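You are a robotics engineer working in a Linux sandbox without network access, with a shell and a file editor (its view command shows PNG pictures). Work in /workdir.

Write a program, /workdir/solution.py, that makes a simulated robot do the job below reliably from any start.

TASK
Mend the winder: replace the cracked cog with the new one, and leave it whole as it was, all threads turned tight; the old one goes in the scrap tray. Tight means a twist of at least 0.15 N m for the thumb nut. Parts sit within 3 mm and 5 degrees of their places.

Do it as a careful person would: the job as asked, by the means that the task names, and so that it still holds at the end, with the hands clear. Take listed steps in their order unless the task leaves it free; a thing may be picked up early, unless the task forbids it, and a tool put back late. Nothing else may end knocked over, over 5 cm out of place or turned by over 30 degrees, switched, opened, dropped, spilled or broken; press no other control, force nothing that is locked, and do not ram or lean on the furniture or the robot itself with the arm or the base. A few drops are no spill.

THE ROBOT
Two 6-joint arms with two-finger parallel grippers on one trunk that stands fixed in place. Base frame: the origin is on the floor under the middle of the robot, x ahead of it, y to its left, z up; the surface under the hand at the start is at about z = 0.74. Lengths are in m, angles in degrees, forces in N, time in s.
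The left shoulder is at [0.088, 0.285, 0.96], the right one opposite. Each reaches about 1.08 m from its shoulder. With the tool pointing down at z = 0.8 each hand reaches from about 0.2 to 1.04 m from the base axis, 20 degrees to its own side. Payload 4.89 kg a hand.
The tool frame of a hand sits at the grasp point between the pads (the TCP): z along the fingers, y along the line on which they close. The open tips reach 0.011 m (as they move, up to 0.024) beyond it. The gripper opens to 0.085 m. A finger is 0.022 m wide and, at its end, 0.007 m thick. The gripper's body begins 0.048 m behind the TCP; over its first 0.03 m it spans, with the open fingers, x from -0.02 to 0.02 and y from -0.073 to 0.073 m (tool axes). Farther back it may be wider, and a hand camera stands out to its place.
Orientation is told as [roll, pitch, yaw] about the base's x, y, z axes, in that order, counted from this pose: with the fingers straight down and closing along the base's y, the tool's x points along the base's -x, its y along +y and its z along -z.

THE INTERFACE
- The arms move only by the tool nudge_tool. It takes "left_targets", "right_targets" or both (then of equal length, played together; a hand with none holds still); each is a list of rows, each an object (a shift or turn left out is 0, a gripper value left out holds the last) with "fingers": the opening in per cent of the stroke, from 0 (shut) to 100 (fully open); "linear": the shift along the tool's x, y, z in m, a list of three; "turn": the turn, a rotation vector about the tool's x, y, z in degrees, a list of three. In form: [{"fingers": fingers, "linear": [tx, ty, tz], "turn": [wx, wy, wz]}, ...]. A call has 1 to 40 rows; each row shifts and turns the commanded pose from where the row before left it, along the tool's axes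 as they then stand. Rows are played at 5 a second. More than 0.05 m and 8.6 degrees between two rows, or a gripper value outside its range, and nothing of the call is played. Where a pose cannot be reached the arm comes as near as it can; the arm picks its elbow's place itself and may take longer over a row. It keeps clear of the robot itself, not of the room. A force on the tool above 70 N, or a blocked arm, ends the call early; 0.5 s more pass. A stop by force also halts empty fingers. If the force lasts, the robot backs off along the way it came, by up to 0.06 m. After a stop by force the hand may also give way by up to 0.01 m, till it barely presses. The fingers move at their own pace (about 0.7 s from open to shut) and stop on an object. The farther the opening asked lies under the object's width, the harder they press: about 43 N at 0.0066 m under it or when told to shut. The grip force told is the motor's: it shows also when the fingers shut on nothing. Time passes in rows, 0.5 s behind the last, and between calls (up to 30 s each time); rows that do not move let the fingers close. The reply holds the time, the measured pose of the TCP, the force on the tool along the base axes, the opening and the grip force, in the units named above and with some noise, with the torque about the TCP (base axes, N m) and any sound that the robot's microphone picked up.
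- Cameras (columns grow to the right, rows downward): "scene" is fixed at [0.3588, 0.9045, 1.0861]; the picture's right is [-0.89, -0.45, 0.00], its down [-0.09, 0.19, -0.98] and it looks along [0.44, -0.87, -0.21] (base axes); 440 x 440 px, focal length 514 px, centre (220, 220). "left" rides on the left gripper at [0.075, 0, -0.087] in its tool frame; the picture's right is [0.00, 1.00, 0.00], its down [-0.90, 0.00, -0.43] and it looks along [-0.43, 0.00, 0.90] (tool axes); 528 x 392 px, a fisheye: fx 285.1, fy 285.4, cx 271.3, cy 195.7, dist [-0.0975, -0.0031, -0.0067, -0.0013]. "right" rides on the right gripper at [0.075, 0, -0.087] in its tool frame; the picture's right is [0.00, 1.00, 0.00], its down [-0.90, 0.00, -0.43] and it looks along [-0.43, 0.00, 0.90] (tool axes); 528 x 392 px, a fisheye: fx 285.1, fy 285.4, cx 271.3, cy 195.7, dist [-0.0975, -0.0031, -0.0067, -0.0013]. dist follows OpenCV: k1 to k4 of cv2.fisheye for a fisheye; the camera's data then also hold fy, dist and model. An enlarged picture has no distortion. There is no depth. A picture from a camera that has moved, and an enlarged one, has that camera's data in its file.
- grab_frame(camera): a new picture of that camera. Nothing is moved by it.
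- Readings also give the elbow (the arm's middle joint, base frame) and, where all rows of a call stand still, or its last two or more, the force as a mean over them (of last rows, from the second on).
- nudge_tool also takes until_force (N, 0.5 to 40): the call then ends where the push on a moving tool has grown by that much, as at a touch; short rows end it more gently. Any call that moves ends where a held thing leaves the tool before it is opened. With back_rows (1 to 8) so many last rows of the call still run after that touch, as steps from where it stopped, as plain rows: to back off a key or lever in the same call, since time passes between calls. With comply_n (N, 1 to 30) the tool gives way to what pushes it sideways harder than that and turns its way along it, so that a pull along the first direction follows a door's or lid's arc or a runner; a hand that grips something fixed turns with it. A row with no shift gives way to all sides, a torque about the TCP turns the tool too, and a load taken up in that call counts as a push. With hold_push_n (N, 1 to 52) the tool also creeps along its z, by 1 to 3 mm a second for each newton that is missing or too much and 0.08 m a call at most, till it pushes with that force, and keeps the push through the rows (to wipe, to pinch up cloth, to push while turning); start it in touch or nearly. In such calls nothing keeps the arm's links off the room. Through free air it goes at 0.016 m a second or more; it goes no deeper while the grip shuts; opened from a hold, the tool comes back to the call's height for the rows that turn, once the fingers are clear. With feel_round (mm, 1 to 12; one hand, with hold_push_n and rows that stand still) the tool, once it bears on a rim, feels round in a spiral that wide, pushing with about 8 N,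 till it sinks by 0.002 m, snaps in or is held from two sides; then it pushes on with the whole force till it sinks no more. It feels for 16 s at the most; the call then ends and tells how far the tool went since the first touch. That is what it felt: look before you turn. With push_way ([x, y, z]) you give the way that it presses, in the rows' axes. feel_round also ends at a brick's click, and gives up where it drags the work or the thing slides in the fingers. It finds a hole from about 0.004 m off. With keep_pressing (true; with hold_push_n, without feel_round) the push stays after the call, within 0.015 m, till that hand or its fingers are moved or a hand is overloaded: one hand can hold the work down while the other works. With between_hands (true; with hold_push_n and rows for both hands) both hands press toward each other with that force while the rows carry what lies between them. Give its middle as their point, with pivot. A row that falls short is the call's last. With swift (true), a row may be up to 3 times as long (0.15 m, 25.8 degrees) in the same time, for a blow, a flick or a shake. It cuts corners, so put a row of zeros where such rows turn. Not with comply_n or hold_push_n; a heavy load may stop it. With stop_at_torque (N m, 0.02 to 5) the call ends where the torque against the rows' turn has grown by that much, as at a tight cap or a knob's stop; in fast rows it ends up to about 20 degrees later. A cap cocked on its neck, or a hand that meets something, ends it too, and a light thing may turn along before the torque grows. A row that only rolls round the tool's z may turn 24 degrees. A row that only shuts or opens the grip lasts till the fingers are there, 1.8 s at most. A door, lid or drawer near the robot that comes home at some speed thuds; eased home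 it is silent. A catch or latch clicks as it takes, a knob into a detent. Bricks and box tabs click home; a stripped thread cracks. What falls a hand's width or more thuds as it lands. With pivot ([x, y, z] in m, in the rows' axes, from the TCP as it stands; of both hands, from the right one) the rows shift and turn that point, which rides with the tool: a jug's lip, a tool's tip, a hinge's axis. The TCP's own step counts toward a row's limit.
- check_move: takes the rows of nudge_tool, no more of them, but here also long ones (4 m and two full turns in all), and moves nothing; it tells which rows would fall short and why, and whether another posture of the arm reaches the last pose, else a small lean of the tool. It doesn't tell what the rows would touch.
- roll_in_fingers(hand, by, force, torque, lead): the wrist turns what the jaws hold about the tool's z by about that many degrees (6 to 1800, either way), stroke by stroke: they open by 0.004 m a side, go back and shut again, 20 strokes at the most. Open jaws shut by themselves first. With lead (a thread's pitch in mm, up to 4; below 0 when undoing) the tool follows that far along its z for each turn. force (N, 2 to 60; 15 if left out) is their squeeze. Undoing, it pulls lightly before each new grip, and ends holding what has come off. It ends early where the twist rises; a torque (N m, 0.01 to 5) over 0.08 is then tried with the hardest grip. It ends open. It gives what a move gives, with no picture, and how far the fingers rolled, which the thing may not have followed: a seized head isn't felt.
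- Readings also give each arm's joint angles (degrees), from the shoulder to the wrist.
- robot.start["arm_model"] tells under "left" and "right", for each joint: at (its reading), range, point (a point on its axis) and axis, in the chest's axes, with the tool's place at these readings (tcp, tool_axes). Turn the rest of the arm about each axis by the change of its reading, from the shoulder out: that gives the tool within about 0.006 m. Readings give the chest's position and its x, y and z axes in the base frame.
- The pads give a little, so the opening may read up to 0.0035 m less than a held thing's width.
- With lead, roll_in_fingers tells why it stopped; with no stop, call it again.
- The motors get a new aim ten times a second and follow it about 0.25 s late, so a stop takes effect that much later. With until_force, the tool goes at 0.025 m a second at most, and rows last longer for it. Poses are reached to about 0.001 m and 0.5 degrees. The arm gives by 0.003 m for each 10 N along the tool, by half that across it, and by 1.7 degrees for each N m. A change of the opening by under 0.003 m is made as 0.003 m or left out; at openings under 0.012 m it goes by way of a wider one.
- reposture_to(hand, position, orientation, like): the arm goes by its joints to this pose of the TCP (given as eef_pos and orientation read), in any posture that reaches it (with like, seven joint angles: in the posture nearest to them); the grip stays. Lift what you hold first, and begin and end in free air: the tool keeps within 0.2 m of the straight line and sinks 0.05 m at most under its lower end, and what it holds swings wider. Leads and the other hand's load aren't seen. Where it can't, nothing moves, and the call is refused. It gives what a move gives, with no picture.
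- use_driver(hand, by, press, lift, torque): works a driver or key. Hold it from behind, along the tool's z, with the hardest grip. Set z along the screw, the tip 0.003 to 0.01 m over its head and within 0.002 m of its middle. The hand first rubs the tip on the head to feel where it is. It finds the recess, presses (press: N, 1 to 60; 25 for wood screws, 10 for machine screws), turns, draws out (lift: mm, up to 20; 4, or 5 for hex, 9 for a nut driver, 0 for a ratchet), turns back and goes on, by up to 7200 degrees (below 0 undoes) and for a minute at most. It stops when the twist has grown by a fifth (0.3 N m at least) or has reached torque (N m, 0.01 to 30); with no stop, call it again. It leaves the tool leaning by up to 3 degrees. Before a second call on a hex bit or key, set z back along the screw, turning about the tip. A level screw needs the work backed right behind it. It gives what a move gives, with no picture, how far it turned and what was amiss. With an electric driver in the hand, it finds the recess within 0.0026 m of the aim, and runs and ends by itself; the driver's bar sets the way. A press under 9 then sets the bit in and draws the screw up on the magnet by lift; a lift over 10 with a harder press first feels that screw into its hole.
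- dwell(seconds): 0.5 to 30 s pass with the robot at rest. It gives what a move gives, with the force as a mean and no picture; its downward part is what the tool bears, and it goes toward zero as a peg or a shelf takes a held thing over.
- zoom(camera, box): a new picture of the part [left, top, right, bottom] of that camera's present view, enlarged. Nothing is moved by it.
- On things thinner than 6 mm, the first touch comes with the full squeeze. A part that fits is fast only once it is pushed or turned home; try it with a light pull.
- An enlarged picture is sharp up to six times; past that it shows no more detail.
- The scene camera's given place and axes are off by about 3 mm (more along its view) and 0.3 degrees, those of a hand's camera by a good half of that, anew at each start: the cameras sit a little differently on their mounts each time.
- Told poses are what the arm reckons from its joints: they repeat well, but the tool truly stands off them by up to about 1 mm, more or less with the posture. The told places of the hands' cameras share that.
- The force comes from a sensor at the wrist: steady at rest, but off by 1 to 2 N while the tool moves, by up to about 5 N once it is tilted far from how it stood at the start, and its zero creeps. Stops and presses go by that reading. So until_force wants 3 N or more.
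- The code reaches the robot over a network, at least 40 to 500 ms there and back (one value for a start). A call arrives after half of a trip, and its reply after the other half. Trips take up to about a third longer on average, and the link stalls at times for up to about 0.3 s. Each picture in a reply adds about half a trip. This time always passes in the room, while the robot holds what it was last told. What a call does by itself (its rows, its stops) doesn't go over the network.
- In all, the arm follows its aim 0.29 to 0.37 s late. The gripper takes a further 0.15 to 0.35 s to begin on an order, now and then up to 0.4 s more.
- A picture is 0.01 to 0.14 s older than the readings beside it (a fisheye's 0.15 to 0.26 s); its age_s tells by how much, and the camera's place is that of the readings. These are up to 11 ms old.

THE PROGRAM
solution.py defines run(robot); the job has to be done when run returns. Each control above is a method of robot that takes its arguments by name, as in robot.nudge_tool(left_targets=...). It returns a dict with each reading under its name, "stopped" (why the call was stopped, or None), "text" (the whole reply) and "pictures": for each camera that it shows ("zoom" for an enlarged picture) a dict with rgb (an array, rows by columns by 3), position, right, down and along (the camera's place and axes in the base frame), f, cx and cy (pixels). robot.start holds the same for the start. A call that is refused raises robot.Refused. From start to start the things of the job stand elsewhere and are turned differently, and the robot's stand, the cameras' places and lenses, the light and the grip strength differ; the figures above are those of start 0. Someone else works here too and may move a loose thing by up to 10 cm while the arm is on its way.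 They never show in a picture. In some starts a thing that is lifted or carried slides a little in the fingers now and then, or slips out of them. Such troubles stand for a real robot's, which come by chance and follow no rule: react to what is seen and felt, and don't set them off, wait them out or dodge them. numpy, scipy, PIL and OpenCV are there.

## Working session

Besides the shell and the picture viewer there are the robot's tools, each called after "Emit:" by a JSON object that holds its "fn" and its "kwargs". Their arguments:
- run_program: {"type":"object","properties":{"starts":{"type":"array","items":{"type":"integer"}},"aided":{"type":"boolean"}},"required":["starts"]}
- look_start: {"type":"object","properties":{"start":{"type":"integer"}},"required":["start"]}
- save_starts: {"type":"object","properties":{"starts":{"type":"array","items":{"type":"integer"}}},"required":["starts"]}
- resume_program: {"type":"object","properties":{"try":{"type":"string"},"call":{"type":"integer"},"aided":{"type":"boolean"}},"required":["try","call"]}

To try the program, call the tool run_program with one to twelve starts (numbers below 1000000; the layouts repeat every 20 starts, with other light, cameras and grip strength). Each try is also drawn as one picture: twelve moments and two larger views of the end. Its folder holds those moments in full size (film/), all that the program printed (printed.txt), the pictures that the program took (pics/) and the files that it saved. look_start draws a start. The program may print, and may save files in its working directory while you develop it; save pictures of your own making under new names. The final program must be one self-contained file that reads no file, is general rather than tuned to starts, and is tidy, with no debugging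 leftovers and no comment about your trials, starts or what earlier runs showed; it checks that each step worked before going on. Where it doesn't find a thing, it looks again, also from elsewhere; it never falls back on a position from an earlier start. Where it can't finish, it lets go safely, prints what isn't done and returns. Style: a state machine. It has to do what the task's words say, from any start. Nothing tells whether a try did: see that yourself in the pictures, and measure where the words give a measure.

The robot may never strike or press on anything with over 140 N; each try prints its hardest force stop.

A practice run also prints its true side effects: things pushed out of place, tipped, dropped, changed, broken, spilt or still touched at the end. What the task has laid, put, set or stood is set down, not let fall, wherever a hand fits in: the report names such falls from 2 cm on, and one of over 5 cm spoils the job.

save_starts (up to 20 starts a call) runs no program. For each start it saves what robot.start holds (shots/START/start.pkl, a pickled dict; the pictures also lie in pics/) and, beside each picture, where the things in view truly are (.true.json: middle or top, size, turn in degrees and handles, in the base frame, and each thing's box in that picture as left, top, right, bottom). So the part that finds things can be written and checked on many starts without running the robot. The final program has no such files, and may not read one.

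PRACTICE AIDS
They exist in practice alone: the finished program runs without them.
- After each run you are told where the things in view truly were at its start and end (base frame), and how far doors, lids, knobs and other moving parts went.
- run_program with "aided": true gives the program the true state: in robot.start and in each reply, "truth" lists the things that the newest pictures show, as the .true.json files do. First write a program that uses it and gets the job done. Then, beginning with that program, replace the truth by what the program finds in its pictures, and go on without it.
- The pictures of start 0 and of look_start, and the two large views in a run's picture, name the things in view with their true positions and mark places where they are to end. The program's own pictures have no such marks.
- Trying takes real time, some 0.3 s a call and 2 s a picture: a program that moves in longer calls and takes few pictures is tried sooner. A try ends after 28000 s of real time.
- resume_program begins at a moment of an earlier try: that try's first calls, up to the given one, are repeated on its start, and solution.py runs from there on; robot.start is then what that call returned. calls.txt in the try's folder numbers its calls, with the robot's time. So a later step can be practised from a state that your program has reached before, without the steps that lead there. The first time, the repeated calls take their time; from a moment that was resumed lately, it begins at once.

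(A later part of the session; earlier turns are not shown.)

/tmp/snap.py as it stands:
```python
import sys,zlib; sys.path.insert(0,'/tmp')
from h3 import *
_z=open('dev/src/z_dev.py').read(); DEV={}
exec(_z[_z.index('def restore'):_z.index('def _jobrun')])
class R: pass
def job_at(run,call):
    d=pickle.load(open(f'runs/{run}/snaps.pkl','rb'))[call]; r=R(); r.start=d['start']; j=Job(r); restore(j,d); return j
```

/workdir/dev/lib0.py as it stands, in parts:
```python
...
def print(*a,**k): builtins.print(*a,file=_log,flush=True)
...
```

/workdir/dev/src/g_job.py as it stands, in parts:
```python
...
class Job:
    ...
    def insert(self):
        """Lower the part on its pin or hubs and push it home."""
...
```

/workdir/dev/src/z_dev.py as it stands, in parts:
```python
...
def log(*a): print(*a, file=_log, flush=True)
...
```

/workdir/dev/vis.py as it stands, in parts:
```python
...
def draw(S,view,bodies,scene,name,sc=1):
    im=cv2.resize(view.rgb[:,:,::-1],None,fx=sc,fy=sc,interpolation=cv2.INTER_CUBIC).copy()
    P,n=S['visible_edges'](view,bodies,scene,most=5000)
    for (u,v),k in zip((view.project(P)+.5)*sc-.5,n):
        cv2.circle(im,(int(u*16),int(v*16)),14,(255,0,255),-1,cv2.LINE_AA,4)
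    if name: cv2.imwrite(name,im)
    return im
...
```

View /tmp/m.png

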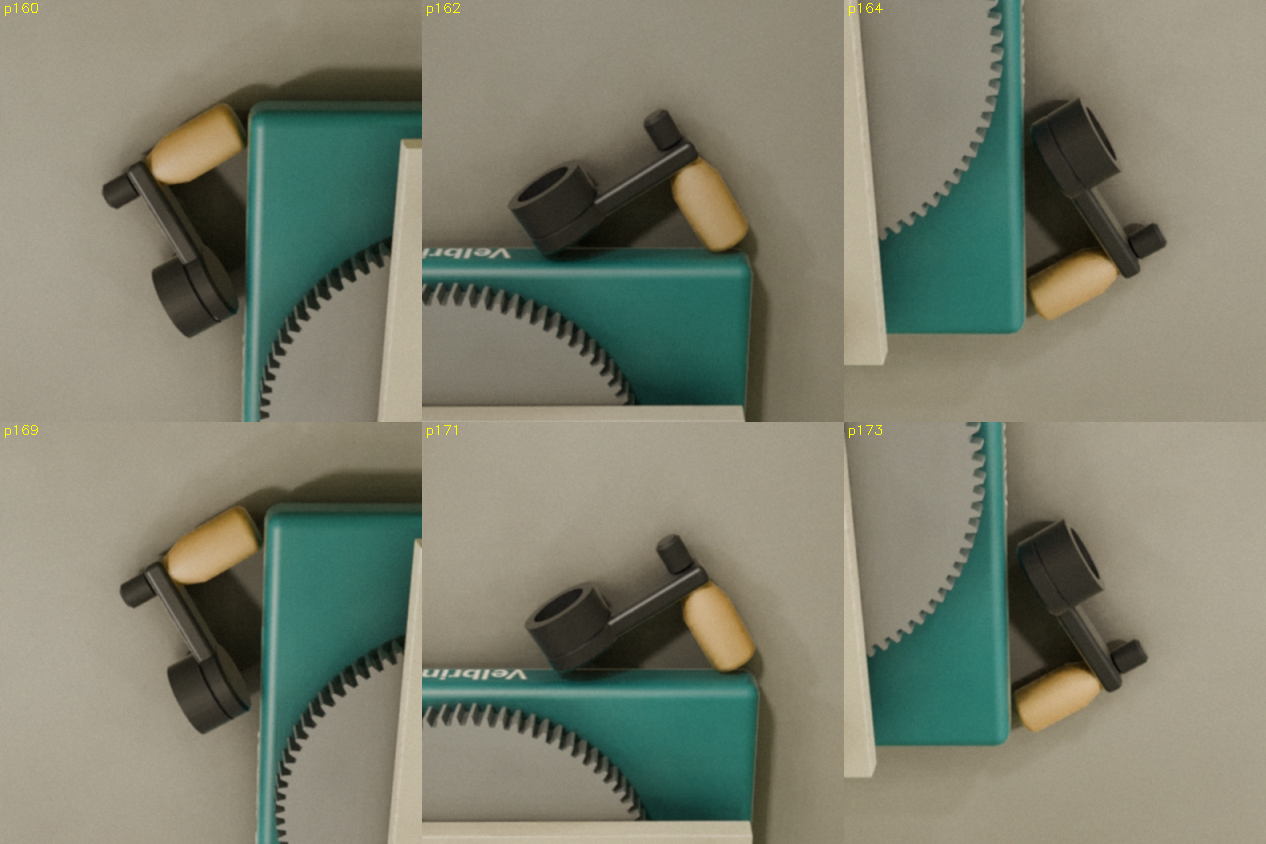

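```bash
cd /workdir; export OMP_NUM_THREADS=1 OPENBLAS_NUM_THREADS=1; cat > /tmp/k7.py <<'E'
import sys; sys.path.insert(0,'/tmp')
from snap import *
ims=[]
for run,k in (('022_start26',82),('022_start26',84),('022_start26',90)):
    v,b,allb,d=pic(S,f'runs/{run}/p{k:03d}'); p=allb['core']
    ims.append(draw(S,v,[p],b.scene,None,1))
cv2.imwrite('/tmp/m.png',np.hstack(ims))
E
python3 /tmp/k7.py; for f in runs/02[12]*/log.txt; do awk '/fit_part fit core/{f=1} f&&/grip/{print FILENAME,$0; f=0}' $f; done | sed 's/runs.//; s/.log.txt//' | tr -s ' ' | cut -c1-140
```

```text
021_start0 grip p088 True [0.69, 0.63, 0.48, 0.35, 0.27, 0.64] off (0.1,0.6,-0.3) yaw -0.0 tilt 0.5 0.3s
021_start1 grip p077 True [0.67, 0.6, 0.48, 0.39, 0.33, 0.64] off (-0.2,0.2,-0.1) yaw -0.0 tilt 0.5 0.4s
021_start12 grip p129 True [0.65, 0.63, 0.47, 0.41, 0.31, 0.6] off (-0.4,-0.9,-0.2) yaw -0.0 tilt 0.4 0.5s
021_start14 grip p081 True [0.73, 0.67, 0.59, 0.44, 0.29, 0.74] off (-0.2,-0.1,-0.3) yaw -0.0 tilt 0.4 0.3s
021_start15 grip p110 True [0.7, 0.62, 0.58, 0.43, 0.34, 0.63] off (-0.0,-0.7,-0.3) yaw 0.0 tilt 0.2 0.4s
021_start17 grip p077 True [0.63, 0.66, 0.53, 0.33, 0.29, 0.69] off (-0.1,-0.1,0.0) yaw 0.0 tilt 0.2 0.3s
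021_start18 grip p076 True [0.68, 0.65, 0.56, 0.41, 0.32, 0.68] off (1.0,0.8,0.2) yaw -0.0 tilt 0.5 0.3s
021_start19 grip p087 True [0.56, 0.65, 0.54, 0.36, 0.26, 0.67] off (0.5,-0.1,-0.9) yaw 0.0 tilt 4.4 0.3s
021_start4 grip p076 True [0.81, 0.72, 0.6, 0.47, 0.38, 0.76] off (0.6,-0.1,0.6) yaw -0.0 tilt 0.6 0.3s
021_start5 grip p079 True [0.72, 0.62, 0.62, 0.43, 0.38, 0.67] off (-0.2,1.0,-0.2) yaw 0.0 tilt 0.5 0.3s
021_start7 grip p094 True [0.74, 0.65, 0.63, 0.42, 0.35, 0.74] off (0.6,0.4,-0.5) yaw -0.0 tilt 0.2 0.3s
021_start8 grip p077 True [0.67, 0.59, 0.54, 0.4, 0.26, 0.61] off (-0.2,0.1,-0.2) yaw -0.0 tilt 0.4 0.3s
022_start20 grip p065 True [0.67, 0.61, 0.54, 0.36, 0.27, 0.48] off (1.1,0.5,0.2) yaw -0.0 tilt 0.4 0.6s
022_start21 grip p174 True [0.71, 0.63, 0.55, 0.34, 0.33, 0.7] off (0.3,0.3,-0.0) yaw -0.0 tilt 0.3 0.6s
022_start23 grip p218 True [0.69, 0.67, 0.55, 0.47, 0.28, 0.66] off (-0.6,0.5,-0.2) yaw -0.0 tilt 0.3 0.5s
022_start24 grip p171 True [0.67, 0.62, 0.54, 0.47, 0.37, 0.71] off (0.3,0.5,0.4) yaw -0.0 tilt 0.4 0.5s
022_start25 grip p072 True [0.66, 0.66, 0.55, 0.3, 0.31, 0.61] off (0.4,0.1,0.3) yaw -0.0 tilt 0.5 0.5s
022_start26 grip p076 True [0.59, 0.45, 0.4, 0.24, 0.31, 0.46] off (0.2,1.9,-0.3) yaw -0.0 tilt 0.4 0.4s
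022_start26 grip p082 True [0.5, 0.36, 0.46, 0.42, 0.39, 0.59] off (0.1,-2.2,-0.2) yaw -0.0 tilt 0.4 0.5s
022_start26 grip p084 True [0.51, 0.44, 0.47, 0.42, 0.26, 0.61] off (0.6,-3.6,-0.3) yaw 0.0 tilt 0.4 0.6s
022_start26 grip p090 True [0.54, 0.62, 0.51, 0.31, 0.28, 0.53] off (0.6,0.2,-0.4) yaw 0.0 tilt 4.4 0.5s
022_start27 grip p201 True [0.72, 0.63, 0.56, 0.4, 0.31, 0.68] off (0.4,0.3,-0.3) yaw -0.0 tilt 0.4 0.6s
022_start28 grip p065 True [0.68, 0.49, 0.5, 0.36, 0.25, 0.6] off (0.3,-1.2,0.3) yaw 0.2 tilt 0.5 0.3s
022_start28 grip p071 True [0.67, 0.6, 0.58, 0.36, 0.34, 0.64] off (0.6,-0.7,-0.5) yaw -0.0 tilt 0.5 0.4s
022_start29 grip p151 True [0.64, 0.55, 0.51, 0.38, 0.29, 0.65] off (-0.4,0.2,-0.4) yaw 0.0 tilt 0.5 0.4s
022_start30 grip p065 True [0.65, 0.65, 0.57, 0.38, 0.32, 0.57] off (0.0,-0.7,0.3) yaw 0.0 tilt 0.2 0.5s
022_start31 grip p207 True [0.64, 0.68, 0.48, 0.43, 0.36, 0.61] off (0.0,0.1,-0.7) yaw 0.1 tilt 4.6 0.7s
```

View /tmp/m.png

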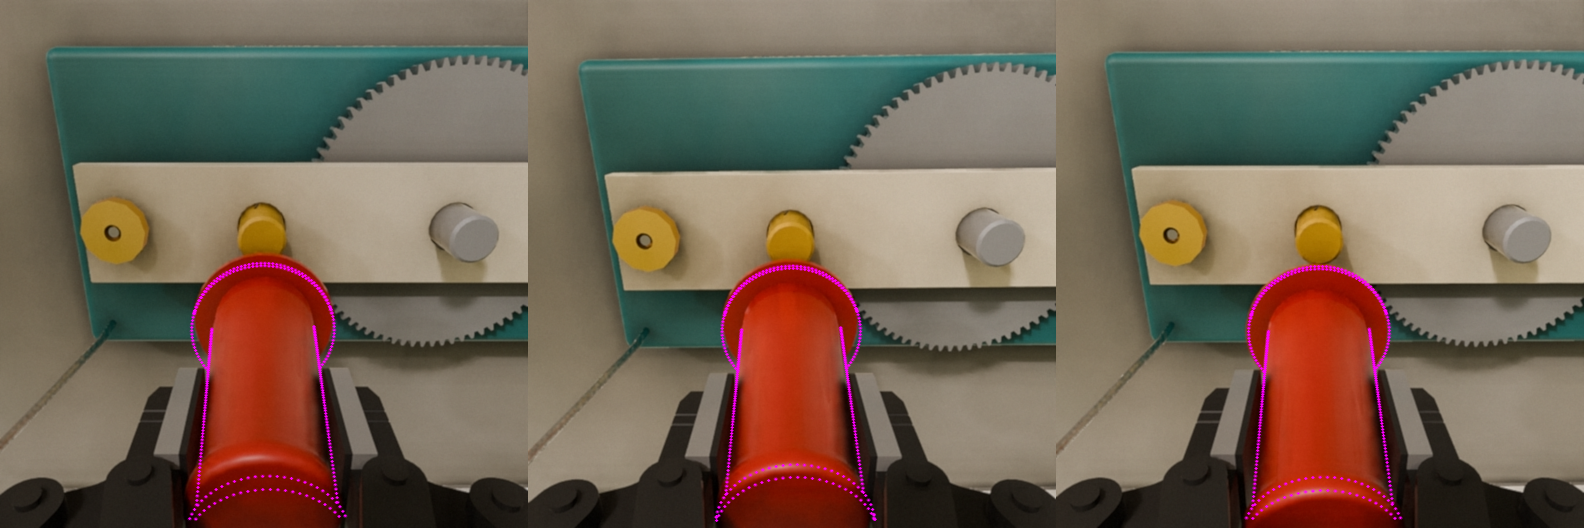

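```bash
cd /workdir; python3 - <<'E'
import re,glob,numpy as np
n=0
for f in sorted(glob.glob('runs/0[12][0-9]_*/log.txt')):
    if f<'runs/018': continue
    st=''
    for l in open(f):
        if l[0]=='[': st=l.strip()
        m=re.match(r'\s+grip (\S+) (True|False) (\[.*\]) off \((.*?)\) yaw (\S+) tilt (\S+)',l)
        if m:
            n+=1; o=np.array(m[4].split(','),float)
            if abs(o).max()>1.6 or float(m[6])>1.5 or m[2]=='False': print(f[5:-8].replace('_start','s'),' '.join(st.split()[2:-3]),m[1],m[2][0],m[3].replace(',',''),o,m[5],m[6])
print(n)
E
```

```text
019s13 scrap scrap old cog p041 T [0.7 0.66 0.66 0.53 0.6 0.77] [ 1.   0.1 -2.2] 0.1 0.6
019s13 fit_part fit new cog p046 T [0.72 0.58 0.67 0.49 0.42 0.8] [ 0.3  0.3 -1.8] -0.3 0.8
019s3 put_down scrap old cog p040 T [0.61 0.59 0.65 0.48 0.53 0.72] [ 1.1  0.8 -2.1] 0.7 0.7
019s9 put_down take off right nut p030 T [0.85 0.93 0.9 0.93 0.86 0.91] [ 0.5  0.2 -1.9] -0.0 0.3
019s9 scrap scrap old cog p045 T [0.58 0.7 0.54 0.45 0.47 0.69] [ 2.1 -1.  -2.9] -0.7 0.3
019s9 put_down fit new cog p051 T [0.68 0.73 0.55 0.51 0.42 0.82] [ 1.3  0.6 -2.7] -0.3 0.4
020s2 put_down take off core p067 T [0.63 0.49 0.58 0.3 0.24 0.69] [-0.4  1.7 -0.4] 0.1 0.3
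021s1 put_down take off left nut p031 T [0.97] [ 0.9  1.7 -0. ] 0.0 0.1
021s12 scrap scrap old cog p054 T [0.71 0.42 0.61 0.41 0.46 0.66] [ 0.7 -3.5 -0.3] -0.9 0.1
021s12 put_down fit left nut p117 T [0.66 0.48 0.81 0.39 0.48 0.37] [-1.7 -0.3 -0.8] 0.1 3.5
021s15 put_down take off cover p053 T [0.61 0.61 0.65 0.37 0.2 0.91] [ 0.5  0.  -3.3] 0.0 0.1
021s15 fit_part fit new cog p072 F [0.2 0.16 0.17 0.33 0.25 0.16] [-0.7 -0.2 -1.1] 0.3 0.1
021s19 put_down take off crank p021 F [0.31 0.41 0.31 0.31 0.32 0.37] [0.  0.3 0. ] -0.0 0.0
021s19 fit_part fit core p087 T [0.56 0.65 0.54 0.36 0.26 0.67] [ 0.5 -0.1 -0.9] 0.0 4.4
022s20 put_down take off core p048 T [0.61 0.49 0.45 0.33 0.34 0.66] [-0.7 -2.1  0.1] -0.5 0.7
022s20 put_down fit crank p118 T [0.58 0.59 0.68 0.4 0.57 0.71] [ 3.   0.4 -1.3] 1.1 2.8
022s23 put_down take off left nut p080 T [0.82 0.54 0.87 0.53 0.86 0.3] [-0.2  0.1  1.1] 0.0 3.5
022s24 put_down take off left nut p054 T [0.54 0.78 0.79 0.44 0.78 0.27] [ 0.3  0.  -0.4] 0.0 4.6
022s24 put_down take off cover p075 T [0.73 0.61 0.69 0.33 0.2 0.95] [ 0.4 -0.8 -1.8] -0.2 0.4
022s24 put_down fit left nut p149 T [0.79 0.91 0.69 0.4 0.52 0.27] [ 3.6  0.4 -1.2] -0.0 0.9
022s25 put_down fit crank p089 T [0.64 0.79 0.62 0.39 0.4 0.79] [ 2.4 -0.   0.2] -0.1 0.6
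022s25 put_down fit crank p131 T [0.69 0.77 0.67 0.41 0.41 0.82] [ 2.7 -0.   0.5] 0.2 0.6
022s25 put_down fit crank p177 F [0.12 0.33 0.2 0.38 0.19 0.21] [-0.2  0.  -0.5] 0.0 0.0
022s26 put_down fit core p076 T [0.59 0.45 0.4 0.24 0.31 0.46] [ 0.2  1.9 -0.3] -0.0 0.4
022s26 fit_part fit core p082 T [0.5 0.36 0.46 0.42 0.39 0.59] [ 0.1 -2.2 -0.2] -0.0 0.4
022s26 fit_part fit core p084 T [0.51 0.44 0.47 0.42 0.26 0.61] [ 0.6 -3.6 -0.3] 0.0 0.4
022s26 put_down fit core p085 T [0.46 0.47 0.37 0.46 0.28 0.65] [ 0.5 -1.5 -6.5] 0.0 0.3
022s26 fit_part fit core p090 T [0.54 0.62 0.51 0.31 0.28 0.53] [ 0.6  0.2 -0.4] 0.0 4.4
022s26 put_down take off crank p125 T [0.41 0.51 0.49 0.34 0.53 0.49] [-0.9  0.4  0.6] 1.0 7.3
022s26 put_down take off crank p148 T [0.61 0.55 0.79 0.47 0.69 0.64] [-2.1 -0.6 -1. ] -1.0 2.8
022s26 put_down fit crank p163 T [0.42 0.42 0.56 0.29 0.49 0.55] [ 0.3  5.  -4.2] 1.0 4.0
022s27 put_down take off left nut p042 T [0.29 0.65 0.27 0.74 0.27 0.3] [-2.3 -1.2 -2. ] 0.2 6.6
022s27 scrap scrap old cog p087 T [0.72 0.49 0.58 0.41 0.5 0.67] [0.  2.2 0.2] -0.1 0.2
022s27 put_down fit left nut p179 T [0.78 0.58 0.45 0.44 0.56 0.61] [ 2.9  1.7 -0.3] 0.0 0.0
022s28 put_down fit crank p173 T [0.6 0.52 0.66 0.5 0.57 0.68] [-0.7  0.3 -1.2] -0.2 4.2
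022s29 scrap scrap old cog p109 T [0.48 0.52 0.53 0.45 0.41 0.72] [-2.3 -0.3 -3.8] 0.1 0.3
022s29 put_down fit crank p176 T [0.61 0.76 0.56 0.5 0.4 0.75] [ 2.6 -2.7  0.2] -0.7 0.3
022s29 put_down fit crank p180 T [0.54 0.76 0.67 0.46 0.52 0.35] [ 2.1 -0.5 -1.8] -0.4 0.7
022s30 put_down take off crank p033 T [0.56 0.5 0.6 0.36 0.48 0.68] [-1.8  0.9 -2.1] 0.7 4.4
022s30 put_down take off core p049 T [0.65 0.45 0.54 0.3 0.23 0.5] [-1.7 -0.2 -0. ] 0.3 0.6
022s30 put_down fit crank p081 T [0.56 0.62 0.6 0.45 0.48 0.65] [-0.9  0.3 -0.4] -0.3 1.9
022s30 put_down fit crank p120 T [0.52 0.64 0.56 0.45 0.57 0.64] [ 0.8 -0.6 -0.8] -0.1 4.7
022s31 put_down take off right nut p072 T [0.87 0.94 0.95 0.55 0.54 0.94] [ 2.1 -0.4  1.5] 0.1 0.7
022s31 put_down take off cover p088 T [0.87 0.45 0.95 0.3 0.19 0.95] [ 0.1 -0.1 -1.7] -0.0 0.2
022s31 fit_part fit core p207 T [0.64 0.68 0.48 0.43 0.36 0.61] [ 0.   0.1 -0.7] 0.1 4.6
386
```

```bash
cd /workdir; ls; wc -l dev/src/*; cat dev/src/a_geometry.py dev/src/b_parts.py
```

```text
dev
out
pics
runs
shots
solution.py
start0
  289 dev/src/a_geometry.py
  114 dev/src/b_parts.py
  280 dev/src/c_vision.py
  140 dev/src/d_search.py
  198 dev/src/e_arm.py
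  333 dev/src/f_bench.py
  482 dev/src/g_job.py
  113 dev/src/z_dev.py
 1949 total
"""Mend the ball winder: take it apart, swap the cracked cog and build it up again.

Parts are found by colour and then measured by fitting their shapes to the edges in the
hand cameras' pictures.  Poses are 4 x 4 matrices in the base frame; shapes are given in mm.
"""
from contextlib import suppress
from dataclasses import dataclass
from functools import cache
from itertools import product

import cv2
import numpy as np
from scipy.spatial.transform import Rotation

MM = 0.001
TABLE_Z = 0.74
UP = np.array([0.0, 0.0, 1.0])


class Trouble(Exception):
    """A step cannot be finished."""


class Dropped(Trouble):
    """The hand has lost what it held."""


# ---------------------------------------------------------------- poses

def pose(position=(0, 0, 0), turn=(0, 0, 0)):
    """The pose with this position and this rotation vector (degrees)."""
    T = np.eye(4)
    T[:3, :3] = Rotation.from_rotvec(turn, degrees=True).as_matrix()
    T[:3, 3] = position
    return T


def upright(position, yaw=0.0):
    return pose(position, (0, 0, yaw))


def hand_down(position, yaw=0.0):
    """The tool with its fingers straight down; at yaw 0 its camera is on the robot's side."""
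    return upright(position, yaw) @ pose(turn=(0, 180, 0))


def inverse(T):
    return np.linalg.inv(T)


def apply(T, points):
    return np.asarray(points) @ T[:3, :3].T + T[:3, 3]


def shifted(T, shift):
    return pose(shift) @ T


def turned(T, turn, centre):
    """T turned by a rotation vector (degrees, base axes) about a point."""
    return pose(centre, turn) @ pose(-np.asarray(centre)) @ T


def turn_between(A, B):
    """The rotation vector (degrees, base axes) that takes the axes of A to those of B."""
    return Rotation.from_matrix(B[:3, :3] @ A[:3, :3].T).as_rotvec(degrees=True)


def blend(A, B, share):
    return pose(A[:3, 3] + share * (B[:3, 3] - A[:3, 3]), share * turn_between(A, B)) @ pose(-A[:3, 3]) @ A


def yaw_of(T):
    return np.degrees(np.arctan2(-T[0, 1], T[1, 1]))


def tilt_of(T):
    return np.degrees(np.arccos(np.clip(T[2, 2], -1, 1)))


def wrap(angle, period=360.0):
    return (angle + period / 2) % period - period / 2


def norm(vectors):
    return np.linalg.norm(vectors, axis=-1)


def unit(vectors):
    return vectors / (norm(vectors)[..., None] + 1e-12)


# ---------------------------------------------------------------- shapes

def segments(corners, step=1.2 * MM):
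    """Points and directions along a chain of straight lines."""
    rows = []
    for a, b in zip(corners[:-1], corners[1:]):
        n = int(norm(b - a) / step + 1.01)
        points = a + np.outer((np.arange(n) + 0.5) / n, b - a)
        rows.append(np.hstack([points, np.tile(unit(b - a), (n, 1))]))
    return np.vstack(rows)


def circle(radius, z, x=0.0, y=0.0):
    """Points and directions along a level circle."""
    n = int(4.3 * radius + 8.1)
    a = np.arange(n) * 2 * np.pi / n
    c, s, zero = np.cos(a), np.sin(a), np.zeros(n)
    return np.column_stack([(x + radius * c) * MM, (y + radius * s) * MM, zero + z * MM, -s, c, zero])


def teeth(count, root, tip, z):
    """Points and directions along the outline of a cog."""
    a = (np.arange(count + 1)[:, None] + [-0.32, -0.16, 0.16, 0.32]).ravel()[:-3] * 2 * np.pi / count
    r = np.resize([root, tip, tip, root], len(a))
    return segments(np.column_stack([r * np.cos(a), r * np.sin(a), np.full(len(a), z)]) * MM, 2 * MM)


class Cone:
    """An upright frustum.  `shows` names its crisp edges: bottom, top, sides."""

    def __init__(self, r0, r1, z0, z1, x=0.0, y=0.0, shows="bts", colour=None):
        self.rims = [circle(r, z, x, y) for key, r, z in (("b", r0, z0), ("t", r1, z1)) if key in shows]
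        self.r0, self.r1, self.z0, self.z1 = r0 * MM, r1 * MM, z0 * MM, z1 * MM
        self.at = np.array([x, y]) * MM
        self.slope = (r1 - r0) / (z1 - z0)
        self.shows, self.colour = shows, colour

    def edges(self, eye):
        rows = list(self.rims)
        towards = eye[:2] - self.at
        cosine = (self.r0 + self.slope * (eye[2] - self.z0)) / (norm(towards) + 1e-9)
        if "s" in self.shows and abs(cosine) < 1:
            for a in np.arctan2(towards[1], towards[0]) + np.array([-1, 1]) * np.arccos(cosine):
                out = np.array([np.cos(a), np.sin(a)])
                rows.append(segments(np.array([[*(self.at + self.r0 * out), self.z0],
                                               [*(self.at + self.r1 * out), self.z1]])))
        return rows

    def distance(self, p):
        radius = self.r0 + self.slope * (np.clip(p[..., 2], self.z0, self.z1) - self.z0)
        radial = norm(p[..., :2] - self.at) - radius
        axial = np.maximum(self.z0 - p[..., 2], p[..., 2] - self.z1)
        return np.hypot(np.maximum(radial, 0), np.maximum(axial, 0)) + np.minimum(np.maximum(radial, axial), 0)

    def hides(self, p, ray, skin):
        dz = np.where(abs(ray[:, 2]) < 1e-9, 1e-9, ray[:, 2])
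        ta, tb = (self.z0 + skin - p[:, 2]) / dz, (self.z1 - skin - p[:, 2]) / dz
        near, far = np.maximum(np.minimum(ta, tb), 0), np.minimum(np.maximum(ta, tb), 1)
        o, d = p[:, :2] - self.at, ray[:, :2]
        r, dr = self.r0 - skin + self.slope * (p[:, 2] - self.z0), self.slope * dz
        a, b, c = (d * d).sum(1) - dr * dr, (o * d).sum(1) - r * dr, (o * o).sum(1) - r * r
        t = np.array([near, far, np.clip(-b / np.maximum(a, 1e-12), near, far)])
        return (near < far) & ((a * t * t + 2 * b * t + c).min(0) < 0)

    def surface(self, step):
        rows = []
        profile = np.array([[0, 0, self.z0], [self.r0, 0, self.z0], [self.r1, 0, self.z1], [0, 0, self.z1]])
        for r, _, z in np.vstack([profile, segments(profile, step)[:, :3]]):
            a = np.linspace(0, 2 * np.pi, int(2 * np.pi * r / step) + 3)[1:]
            rows.append(np.column_stack([self.at[0] + r * np.cos(a), self.at[1] + r * np.sin(a), 0 * a + z]))
        return np.vstack(rows)


class Box:
    """A block.  `shows` names its crisp edges: bottom, top, sides."""

    def __init__(self, x, y, z, shows="bts", colour=None):
        self.low, self.high = np.sort([x, y, z]).T * MM
        ring = np.array([[x[i], y[j], 0] for i, j in ((0, 0), (1, 0), (1, 1), (0, 1), (0, 0))]) * MM
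        bottom, top = ring + z[0] * MM * UP, ring + z[1] * MM * UP
        chains = {"b": [bottom], "t": [top], "s": [np.array(pair) for pair in zip(bottom[:4], top)]}
        self.lines = [segments(chain) for key in shows for chain in chains[key]]
        self.colour = colour

    def edges(self, eye):
        return self.lines

    def distance(self, p):
        d = np.maximum(self.low - p, p - self.high)
        return norm(np.maximum(d, 0)) + np.minimum(d.max(-1), 0)

    def hides(self, p, ray, skin):
        ray = np.where(abs(ray) < 1e-9, 1e-9, ray)
        ta, tb = (self.low + skin - p) / ray, (self.high - skin - p) / ray
        return np.maximum(np.minimum(ta, tb).max(1), 0) < np.minimum(np.maximum(ta, tb).min(1), 1)

    def surface(self, step):
        axes = [np.linspace(a, b, int((b - a) / step) + 2) for a, b in zip(self.low, self.high)]
        grid = np.stack(np.meshgrid(*axes), -1).reshape(-1, 3)
        return grid[self.distance(grid) > -1e-6]


class Shape:
    """Solids and further edge lines that make up one rigid thing.

    The lines `under` show only from below.  `period` is the turn about z after which the
    thing looks the same (0 if it is round).
    """

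    def __init__(self, solids, lines=(), under=(), colour="", step=5 * MM, period=360):
        self.solids, self.lines, self.under, self.step, self.period = solids, list(lines), list(under), step, period
        self.skins = [solid.surface(step) for solid in solids]
        pieces = self.skins + [line[::3, :3] for line in self.lines + self.under]
        names = [solid.colour or colour for solid in solids] + [""] * (len(pieces) - len(solids))
        points, colours = np.vstack(pieces), np.repeat(names, [len(piece) for piece in pieces])
        outside = self.distance(points) > -0.2 * MM
        self.points, self.colours = points[outside], colours[outside]
        self.middle = (points.min(0) + points.max(0)) / 2
        self.radius = norm(points - self.middle).max()

    def edges(self, eye):
        rows = self.lines + [row for solid in self.solids for row in solid.edges(eye)]
        return np.vstack([np.zeros((0, 6))] + rows + (self.under if eye[2] < 0 else []))

    def distance(self, points):
        return np.min([solid.distance(points) for solid in self.solids], axis=0)

    def normals(self, points):
        return unit(np.stack([self.distance(points + d) - self.distance(points - d) for d in np.eye(3) * MM / 2], -1))

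    def hides(self, points, eye):
        """Which points the shape hides from the eye."""
        rays = eye - points
        share = np.clip(((self.middle - points) * rays).sum(1) / (rays * rays).sum(1), 0, 1)
        near = norm(points + share[:, None] * rays - self.middle) < self.radius
        if near.any():
            near[near] = np.any([solid.hides(points[near], rays[near], 0.1 * MM) for solid in self.solids], axis=0)
        return near


class Body:
    """A shape at a pose."""

    def __init__(self, name, shape, T=np.eye(4)):
        self.name, self.shape, self.T = name, shape, T

    @property
    def position(self):
        return self.T[:3, 3]

    @property
    def middle(self):
        return apply(self.T, self.shape.middle)

    @property
    def points(self):
        return apply(self.T, self.shape.points)

    def distance(self, points):
        return self.shape.distance(apply(inverse(self.T), points))

    def hides(self, points, eye):
        back = inverse(self.T)
        return self.shape.hides(apply(back, points), apply(back, eye))


def carry(bodies, T):
    """Move the bodies as one so that the first comes to T."""
    motion = T @ inverse(bodies[0].T)
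    for body in bodies:
        body.T = motion @ body.T


class Terrain:
    """A map of the greatest height near each place on the table."""

    CELL, CORNER, SIZE = 3 * MM, np.array([0.15, -0.8]), (420, 600)

    def __init__(self, bodies, margin):
        heights = np.full(self.SIZE, TABLE_Z, np.float32)
        for body in bodies:
            points = body.points
            np.maximum.at(heights, self.cells(points), points[:, 2])
        heights = cv2.morphologyEx(heights, cv2.MORPH_CLOSE, np.ones((5, 5)))
        width = 2 * round(margin / self.CELL) + 1
        self.heights = cv2.dilate(heights, cv2.getStructuringElement(cv2.MORPH_ELLIPSE, (width, width)))

    @classmethod
    def cells(cls, points):
        index = np.clip(np.round((points[..., :2] - cls.CORNER) / cls.CELL), 0, np.array(cls.SIZE) - 1).astype(int)
        return index[..., 0], index[..., 1]

    def depth(self, points):
        """How far the lowest of these points lies under the terrain."""
        return (self.heights[self.cells(points)] - points[..., 2]).max(-1)


# ---------------------------------------------------------------- the things of the job

STUD_Y, COG_Y, GEAR_Y = 106.5, -48.4, 30.0


def chamfered(radius, z0, z1, chamfer, y=0.0, colour=None):
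    return [Cone(radius, radius, z0, z1 - chamfer, y=y, colour=colour),
            Cone(radius, radius - chamfer, z1 - chamfer, z1, y=y, shows="t", colour=colour)]


def cog_shape(colour):
    return Shape([Cone(16.2, 16.2, 0, 9.7, shows=""), *chamfered(9, 10.3, 42, 1.3)],
                 [teeth(24, 16.6, 19.3, 9.8)], [teeth(24, 16.6, 19.3, 0), circle(4.3, 0)], colour, 4 * MM, period=15)


def wire_guide():
    """The yarn guide at the base's far corner, as a chain of short rods."""
    path = segments(np.array([[54, -122, 22], [54, -122, 48], [68, -148, 128]]) * MM, 8 * MM)[:, :3] / MM
    return [Cone(2.5, 2.5, z - 4, z + 4, x, y, "") for x, y, z in path] + [Cone(7, 7, 126, 142, 70, -151, "")]


BASE = Shape(
    [Box((-65.3, 65.3), (-135.3, 123.6), (0, 19.5), shows="t", colour="teal"),
     Box((-63, 63), (-133, 121.3), (19.5, 22), shows="", colour="teal"),
     Cone(12, 12, 22, 23.6, y=COG_Y, shows="t"), *chamfered(4, 23.6, 51, 1, COG_Y),
     *chamfered(12, 22, 36, 1.2, -STUD_Y, "teal"), *chamfered(12, 22, 36, 1.2, STUD_Y, "teal"),
     Cone(3.1, 3.1, 36, 51.8, y=-STUD_Y), Cone(3.1, 3.1, 36, 51.8, y=STUD_Y), *wire_guide()], step=7 * MM)
GEAR = Shape([Cone(60, 60, 0, 10, shows=""), *chamfered(9, 10, 42, 1.2)], step=7 * MM, period=0)
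COVER = Shape([Box((-24.15, 24.15), (-121.6, 121.6), (0, 8.9))],
              [circle(r, 8.9, y=y) for r, y in ((3.3, -STUD_Y), (9.6, COG_Y), (9.6, GEAR_Y), (3.3, STUD_Y))],
              colour="cream", step=6 * MM)
NUT = Shape([Cone(7, 7, 0, 1.9, shows=""), Cone(12.1, 12.1, 1.9, 9.5)], [circle(3.2, 9.5)],
            [circle(7, 0), circle(7, 1.9), circle(3.2, 0)], "yellow", 3 * MM, period=0)
CORE = Shape([Cone(25.7, 25.7, 0, 2.9), Cone(18.5, 14.2, 2.9, 90.4, shows="s"), Cone(15.6, 15.6, 90.4, 93.6),
              Cone(15.6, 13, 93.6, 95, shows="")], under=[circle(9.3, 0)], colour="red", period=0)
CRANK = Shape([Cone(12.65, 12.65, 0, 17.3, shows="bs"), Cone(12.65, 12, 17.3, 18.1, shows="t"),
               Box((-6.3, 6.3), (11, 45.2), (11.4, 17.4), shows="bt"),
               Cone(3, 4.1, 0, 1, y=40, shows="b"), Cone(4.1, 4.1, 1, 11.4, y=40, shows="s"),
               Cone(5, 8, 17.4, 26, y=40, shows="bs", colour="tan"),
               Cone(8, 8, 26, 46.2, y=40, shows="ts", colour="tan"),
               Cone(8, 6.5, 46.2, 47.8, y=40, shows="", colour="tan")],
              under=[circle(9.1, 0)], colour="black", step=4 * MM)
TRAY = Shape([Box((-52, 52), (-52, 52), (0, 4), shows=""),
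              *(Box(*((s * 51.6, s * 54.8), (-48, 48))[::order], (4, 23.5), shows="t")
                for s in (-1, 1) for order in (-1, 1))], colour="orange", step=7 * MM, period=90)
LEAFLET = Shape([Box((0, 300), (-210, 210), (-2, 0), shows="t", colour="paper"),
                 *(Box(x, y, (0, 0.5), shows="", colour="print")
                   for x, y in (((16, 32), (-185, -74)), ((56, 72), (-185, -74)), ((25, 50), (-45, 50)),
                                ((192, 220), (95, 170))))], step=10 * MM)
LEAFLET_LEAN = pose((0, 0, 4 * MM), (0, -60, 0))


def finger_tip(opening):
    """How far the finger tips reach beyond the TCP."""
    return np.interp(opening, [0.0, 0.025, 0.05, 0.07, 0.085], [0.024, 0.024, 0.0215, 0.017, 0.011])


@cache
def gripper_shape(opening, camera=True):
    """The gripper with its wrist and camera, in the tool frame."""
    gap, tip = opening / 2 / MM, finger_tip(opening) / MM
    solids = [Box((-21, 21), (-40, 40), (-78, -48)), Cone(42, 42, -200, -70), Cone(60, 60, -300, -200),
              Box((-64, -38), (-18, 18), (-128, -78))] + camera * [Box((58, 98), (-18, 18), (-125, -84))]
    for s in (-1, 1):
        solids += [Box((-11, 11), (s * gap, s * (gap + 8)), (tip - 38, tip)),
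                   Box((-8, 8), (s * gap, s * (gap + 14)), (tip - 38, tip - 6)),
                   Box((-19, 19), (s * (gap - 1), s * (gap + 30)), (tip - 60, tip - 40)),
                   Box((-19, 19), (s * (gap / 2 + 2), s * (gap / 3 + 59)), (-95, tip - 60))]
    return Shape(solids, step=10 * MM)


@dataclass(eq=False)
class Pinch:
    """A place (mm) where the fingers can close on a part, with their tips up to `depth` beyond it."""
    point: tuple
    width: float
    depth: float
    closing: str = "round"  # the part's axis, x or z, along which they close; or any way across a round part


@dataclass(eq=False)
class Kind:
    """How a kind of part is handled."""
    shape: Shape
    pinches: list  # the first is the one by which the part is fitted
    yaw: float  # of the tool at the winder
    rise: float  # mm above its seat at which the part comes free
    peek: float  # mm by which it is held aside so that the camera sees its seat
    rests: list  # pairs of turns about z and then x that lay it down in a way other than upright


CRANKS = Kind(CRANK, [Pinch((0, 0, 9), 26, 6, "x"), Pinch((0, 40, 37), 16, 9), Pinch((0, 0, 9), 18, 6, "z")],
              -90, 11, 0, [(97, 90), (-97, 90)])
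CORES = Kind(CORE, [Pinch((0, 0, 54), 33, 11)], 0, 12, 30, [(0, 96)])
NUTS = Kind(NUT, [Pinch((0, 0, 6), 24, 4), Pinch((0, 0, 4.8), 9.5, 6, "z")], 90, 8, 15, [(0, 90), (0, 180)])
COVERS = Kind(COVER, [Pinch((0, y, 4.5), 48, 3, "x") for y in (0, -25, 55, -75, 85)], -90, 30, 0, [])
COG_PINCHES = [Pinch((0, 0, 31), 18, 11), Pinch((0, 0, 5), 37, 4), Pinch((0, 0, 21), 42, 6, "z")]
OLD_COGS, NEW_COGS = (Kind(cog_shape(colour), COG_PINCHES, 0, 27, 25, [(0, 108), (0, 180)])
                      for colour in ("yellow", "white"))


class Part(Body):
    """A part that comes off.  `seat` is its pose on the winder, in the base plate's frame."""

    def __init__(self, name, kind, y, z, seated=True):
        super().__init__(name, kind.shape, pose((0, y * MM, z * MM)))
        self.kind, self.seat, self.seated = kind, self.T, seated
        self.untouched = True

    def resting_turns(self):
        """The rotations with which the part lies still on a level face."""
        return Rotation.from_euler("zx", [(0, 0)] + self.kind.rests, degrees=True)
```

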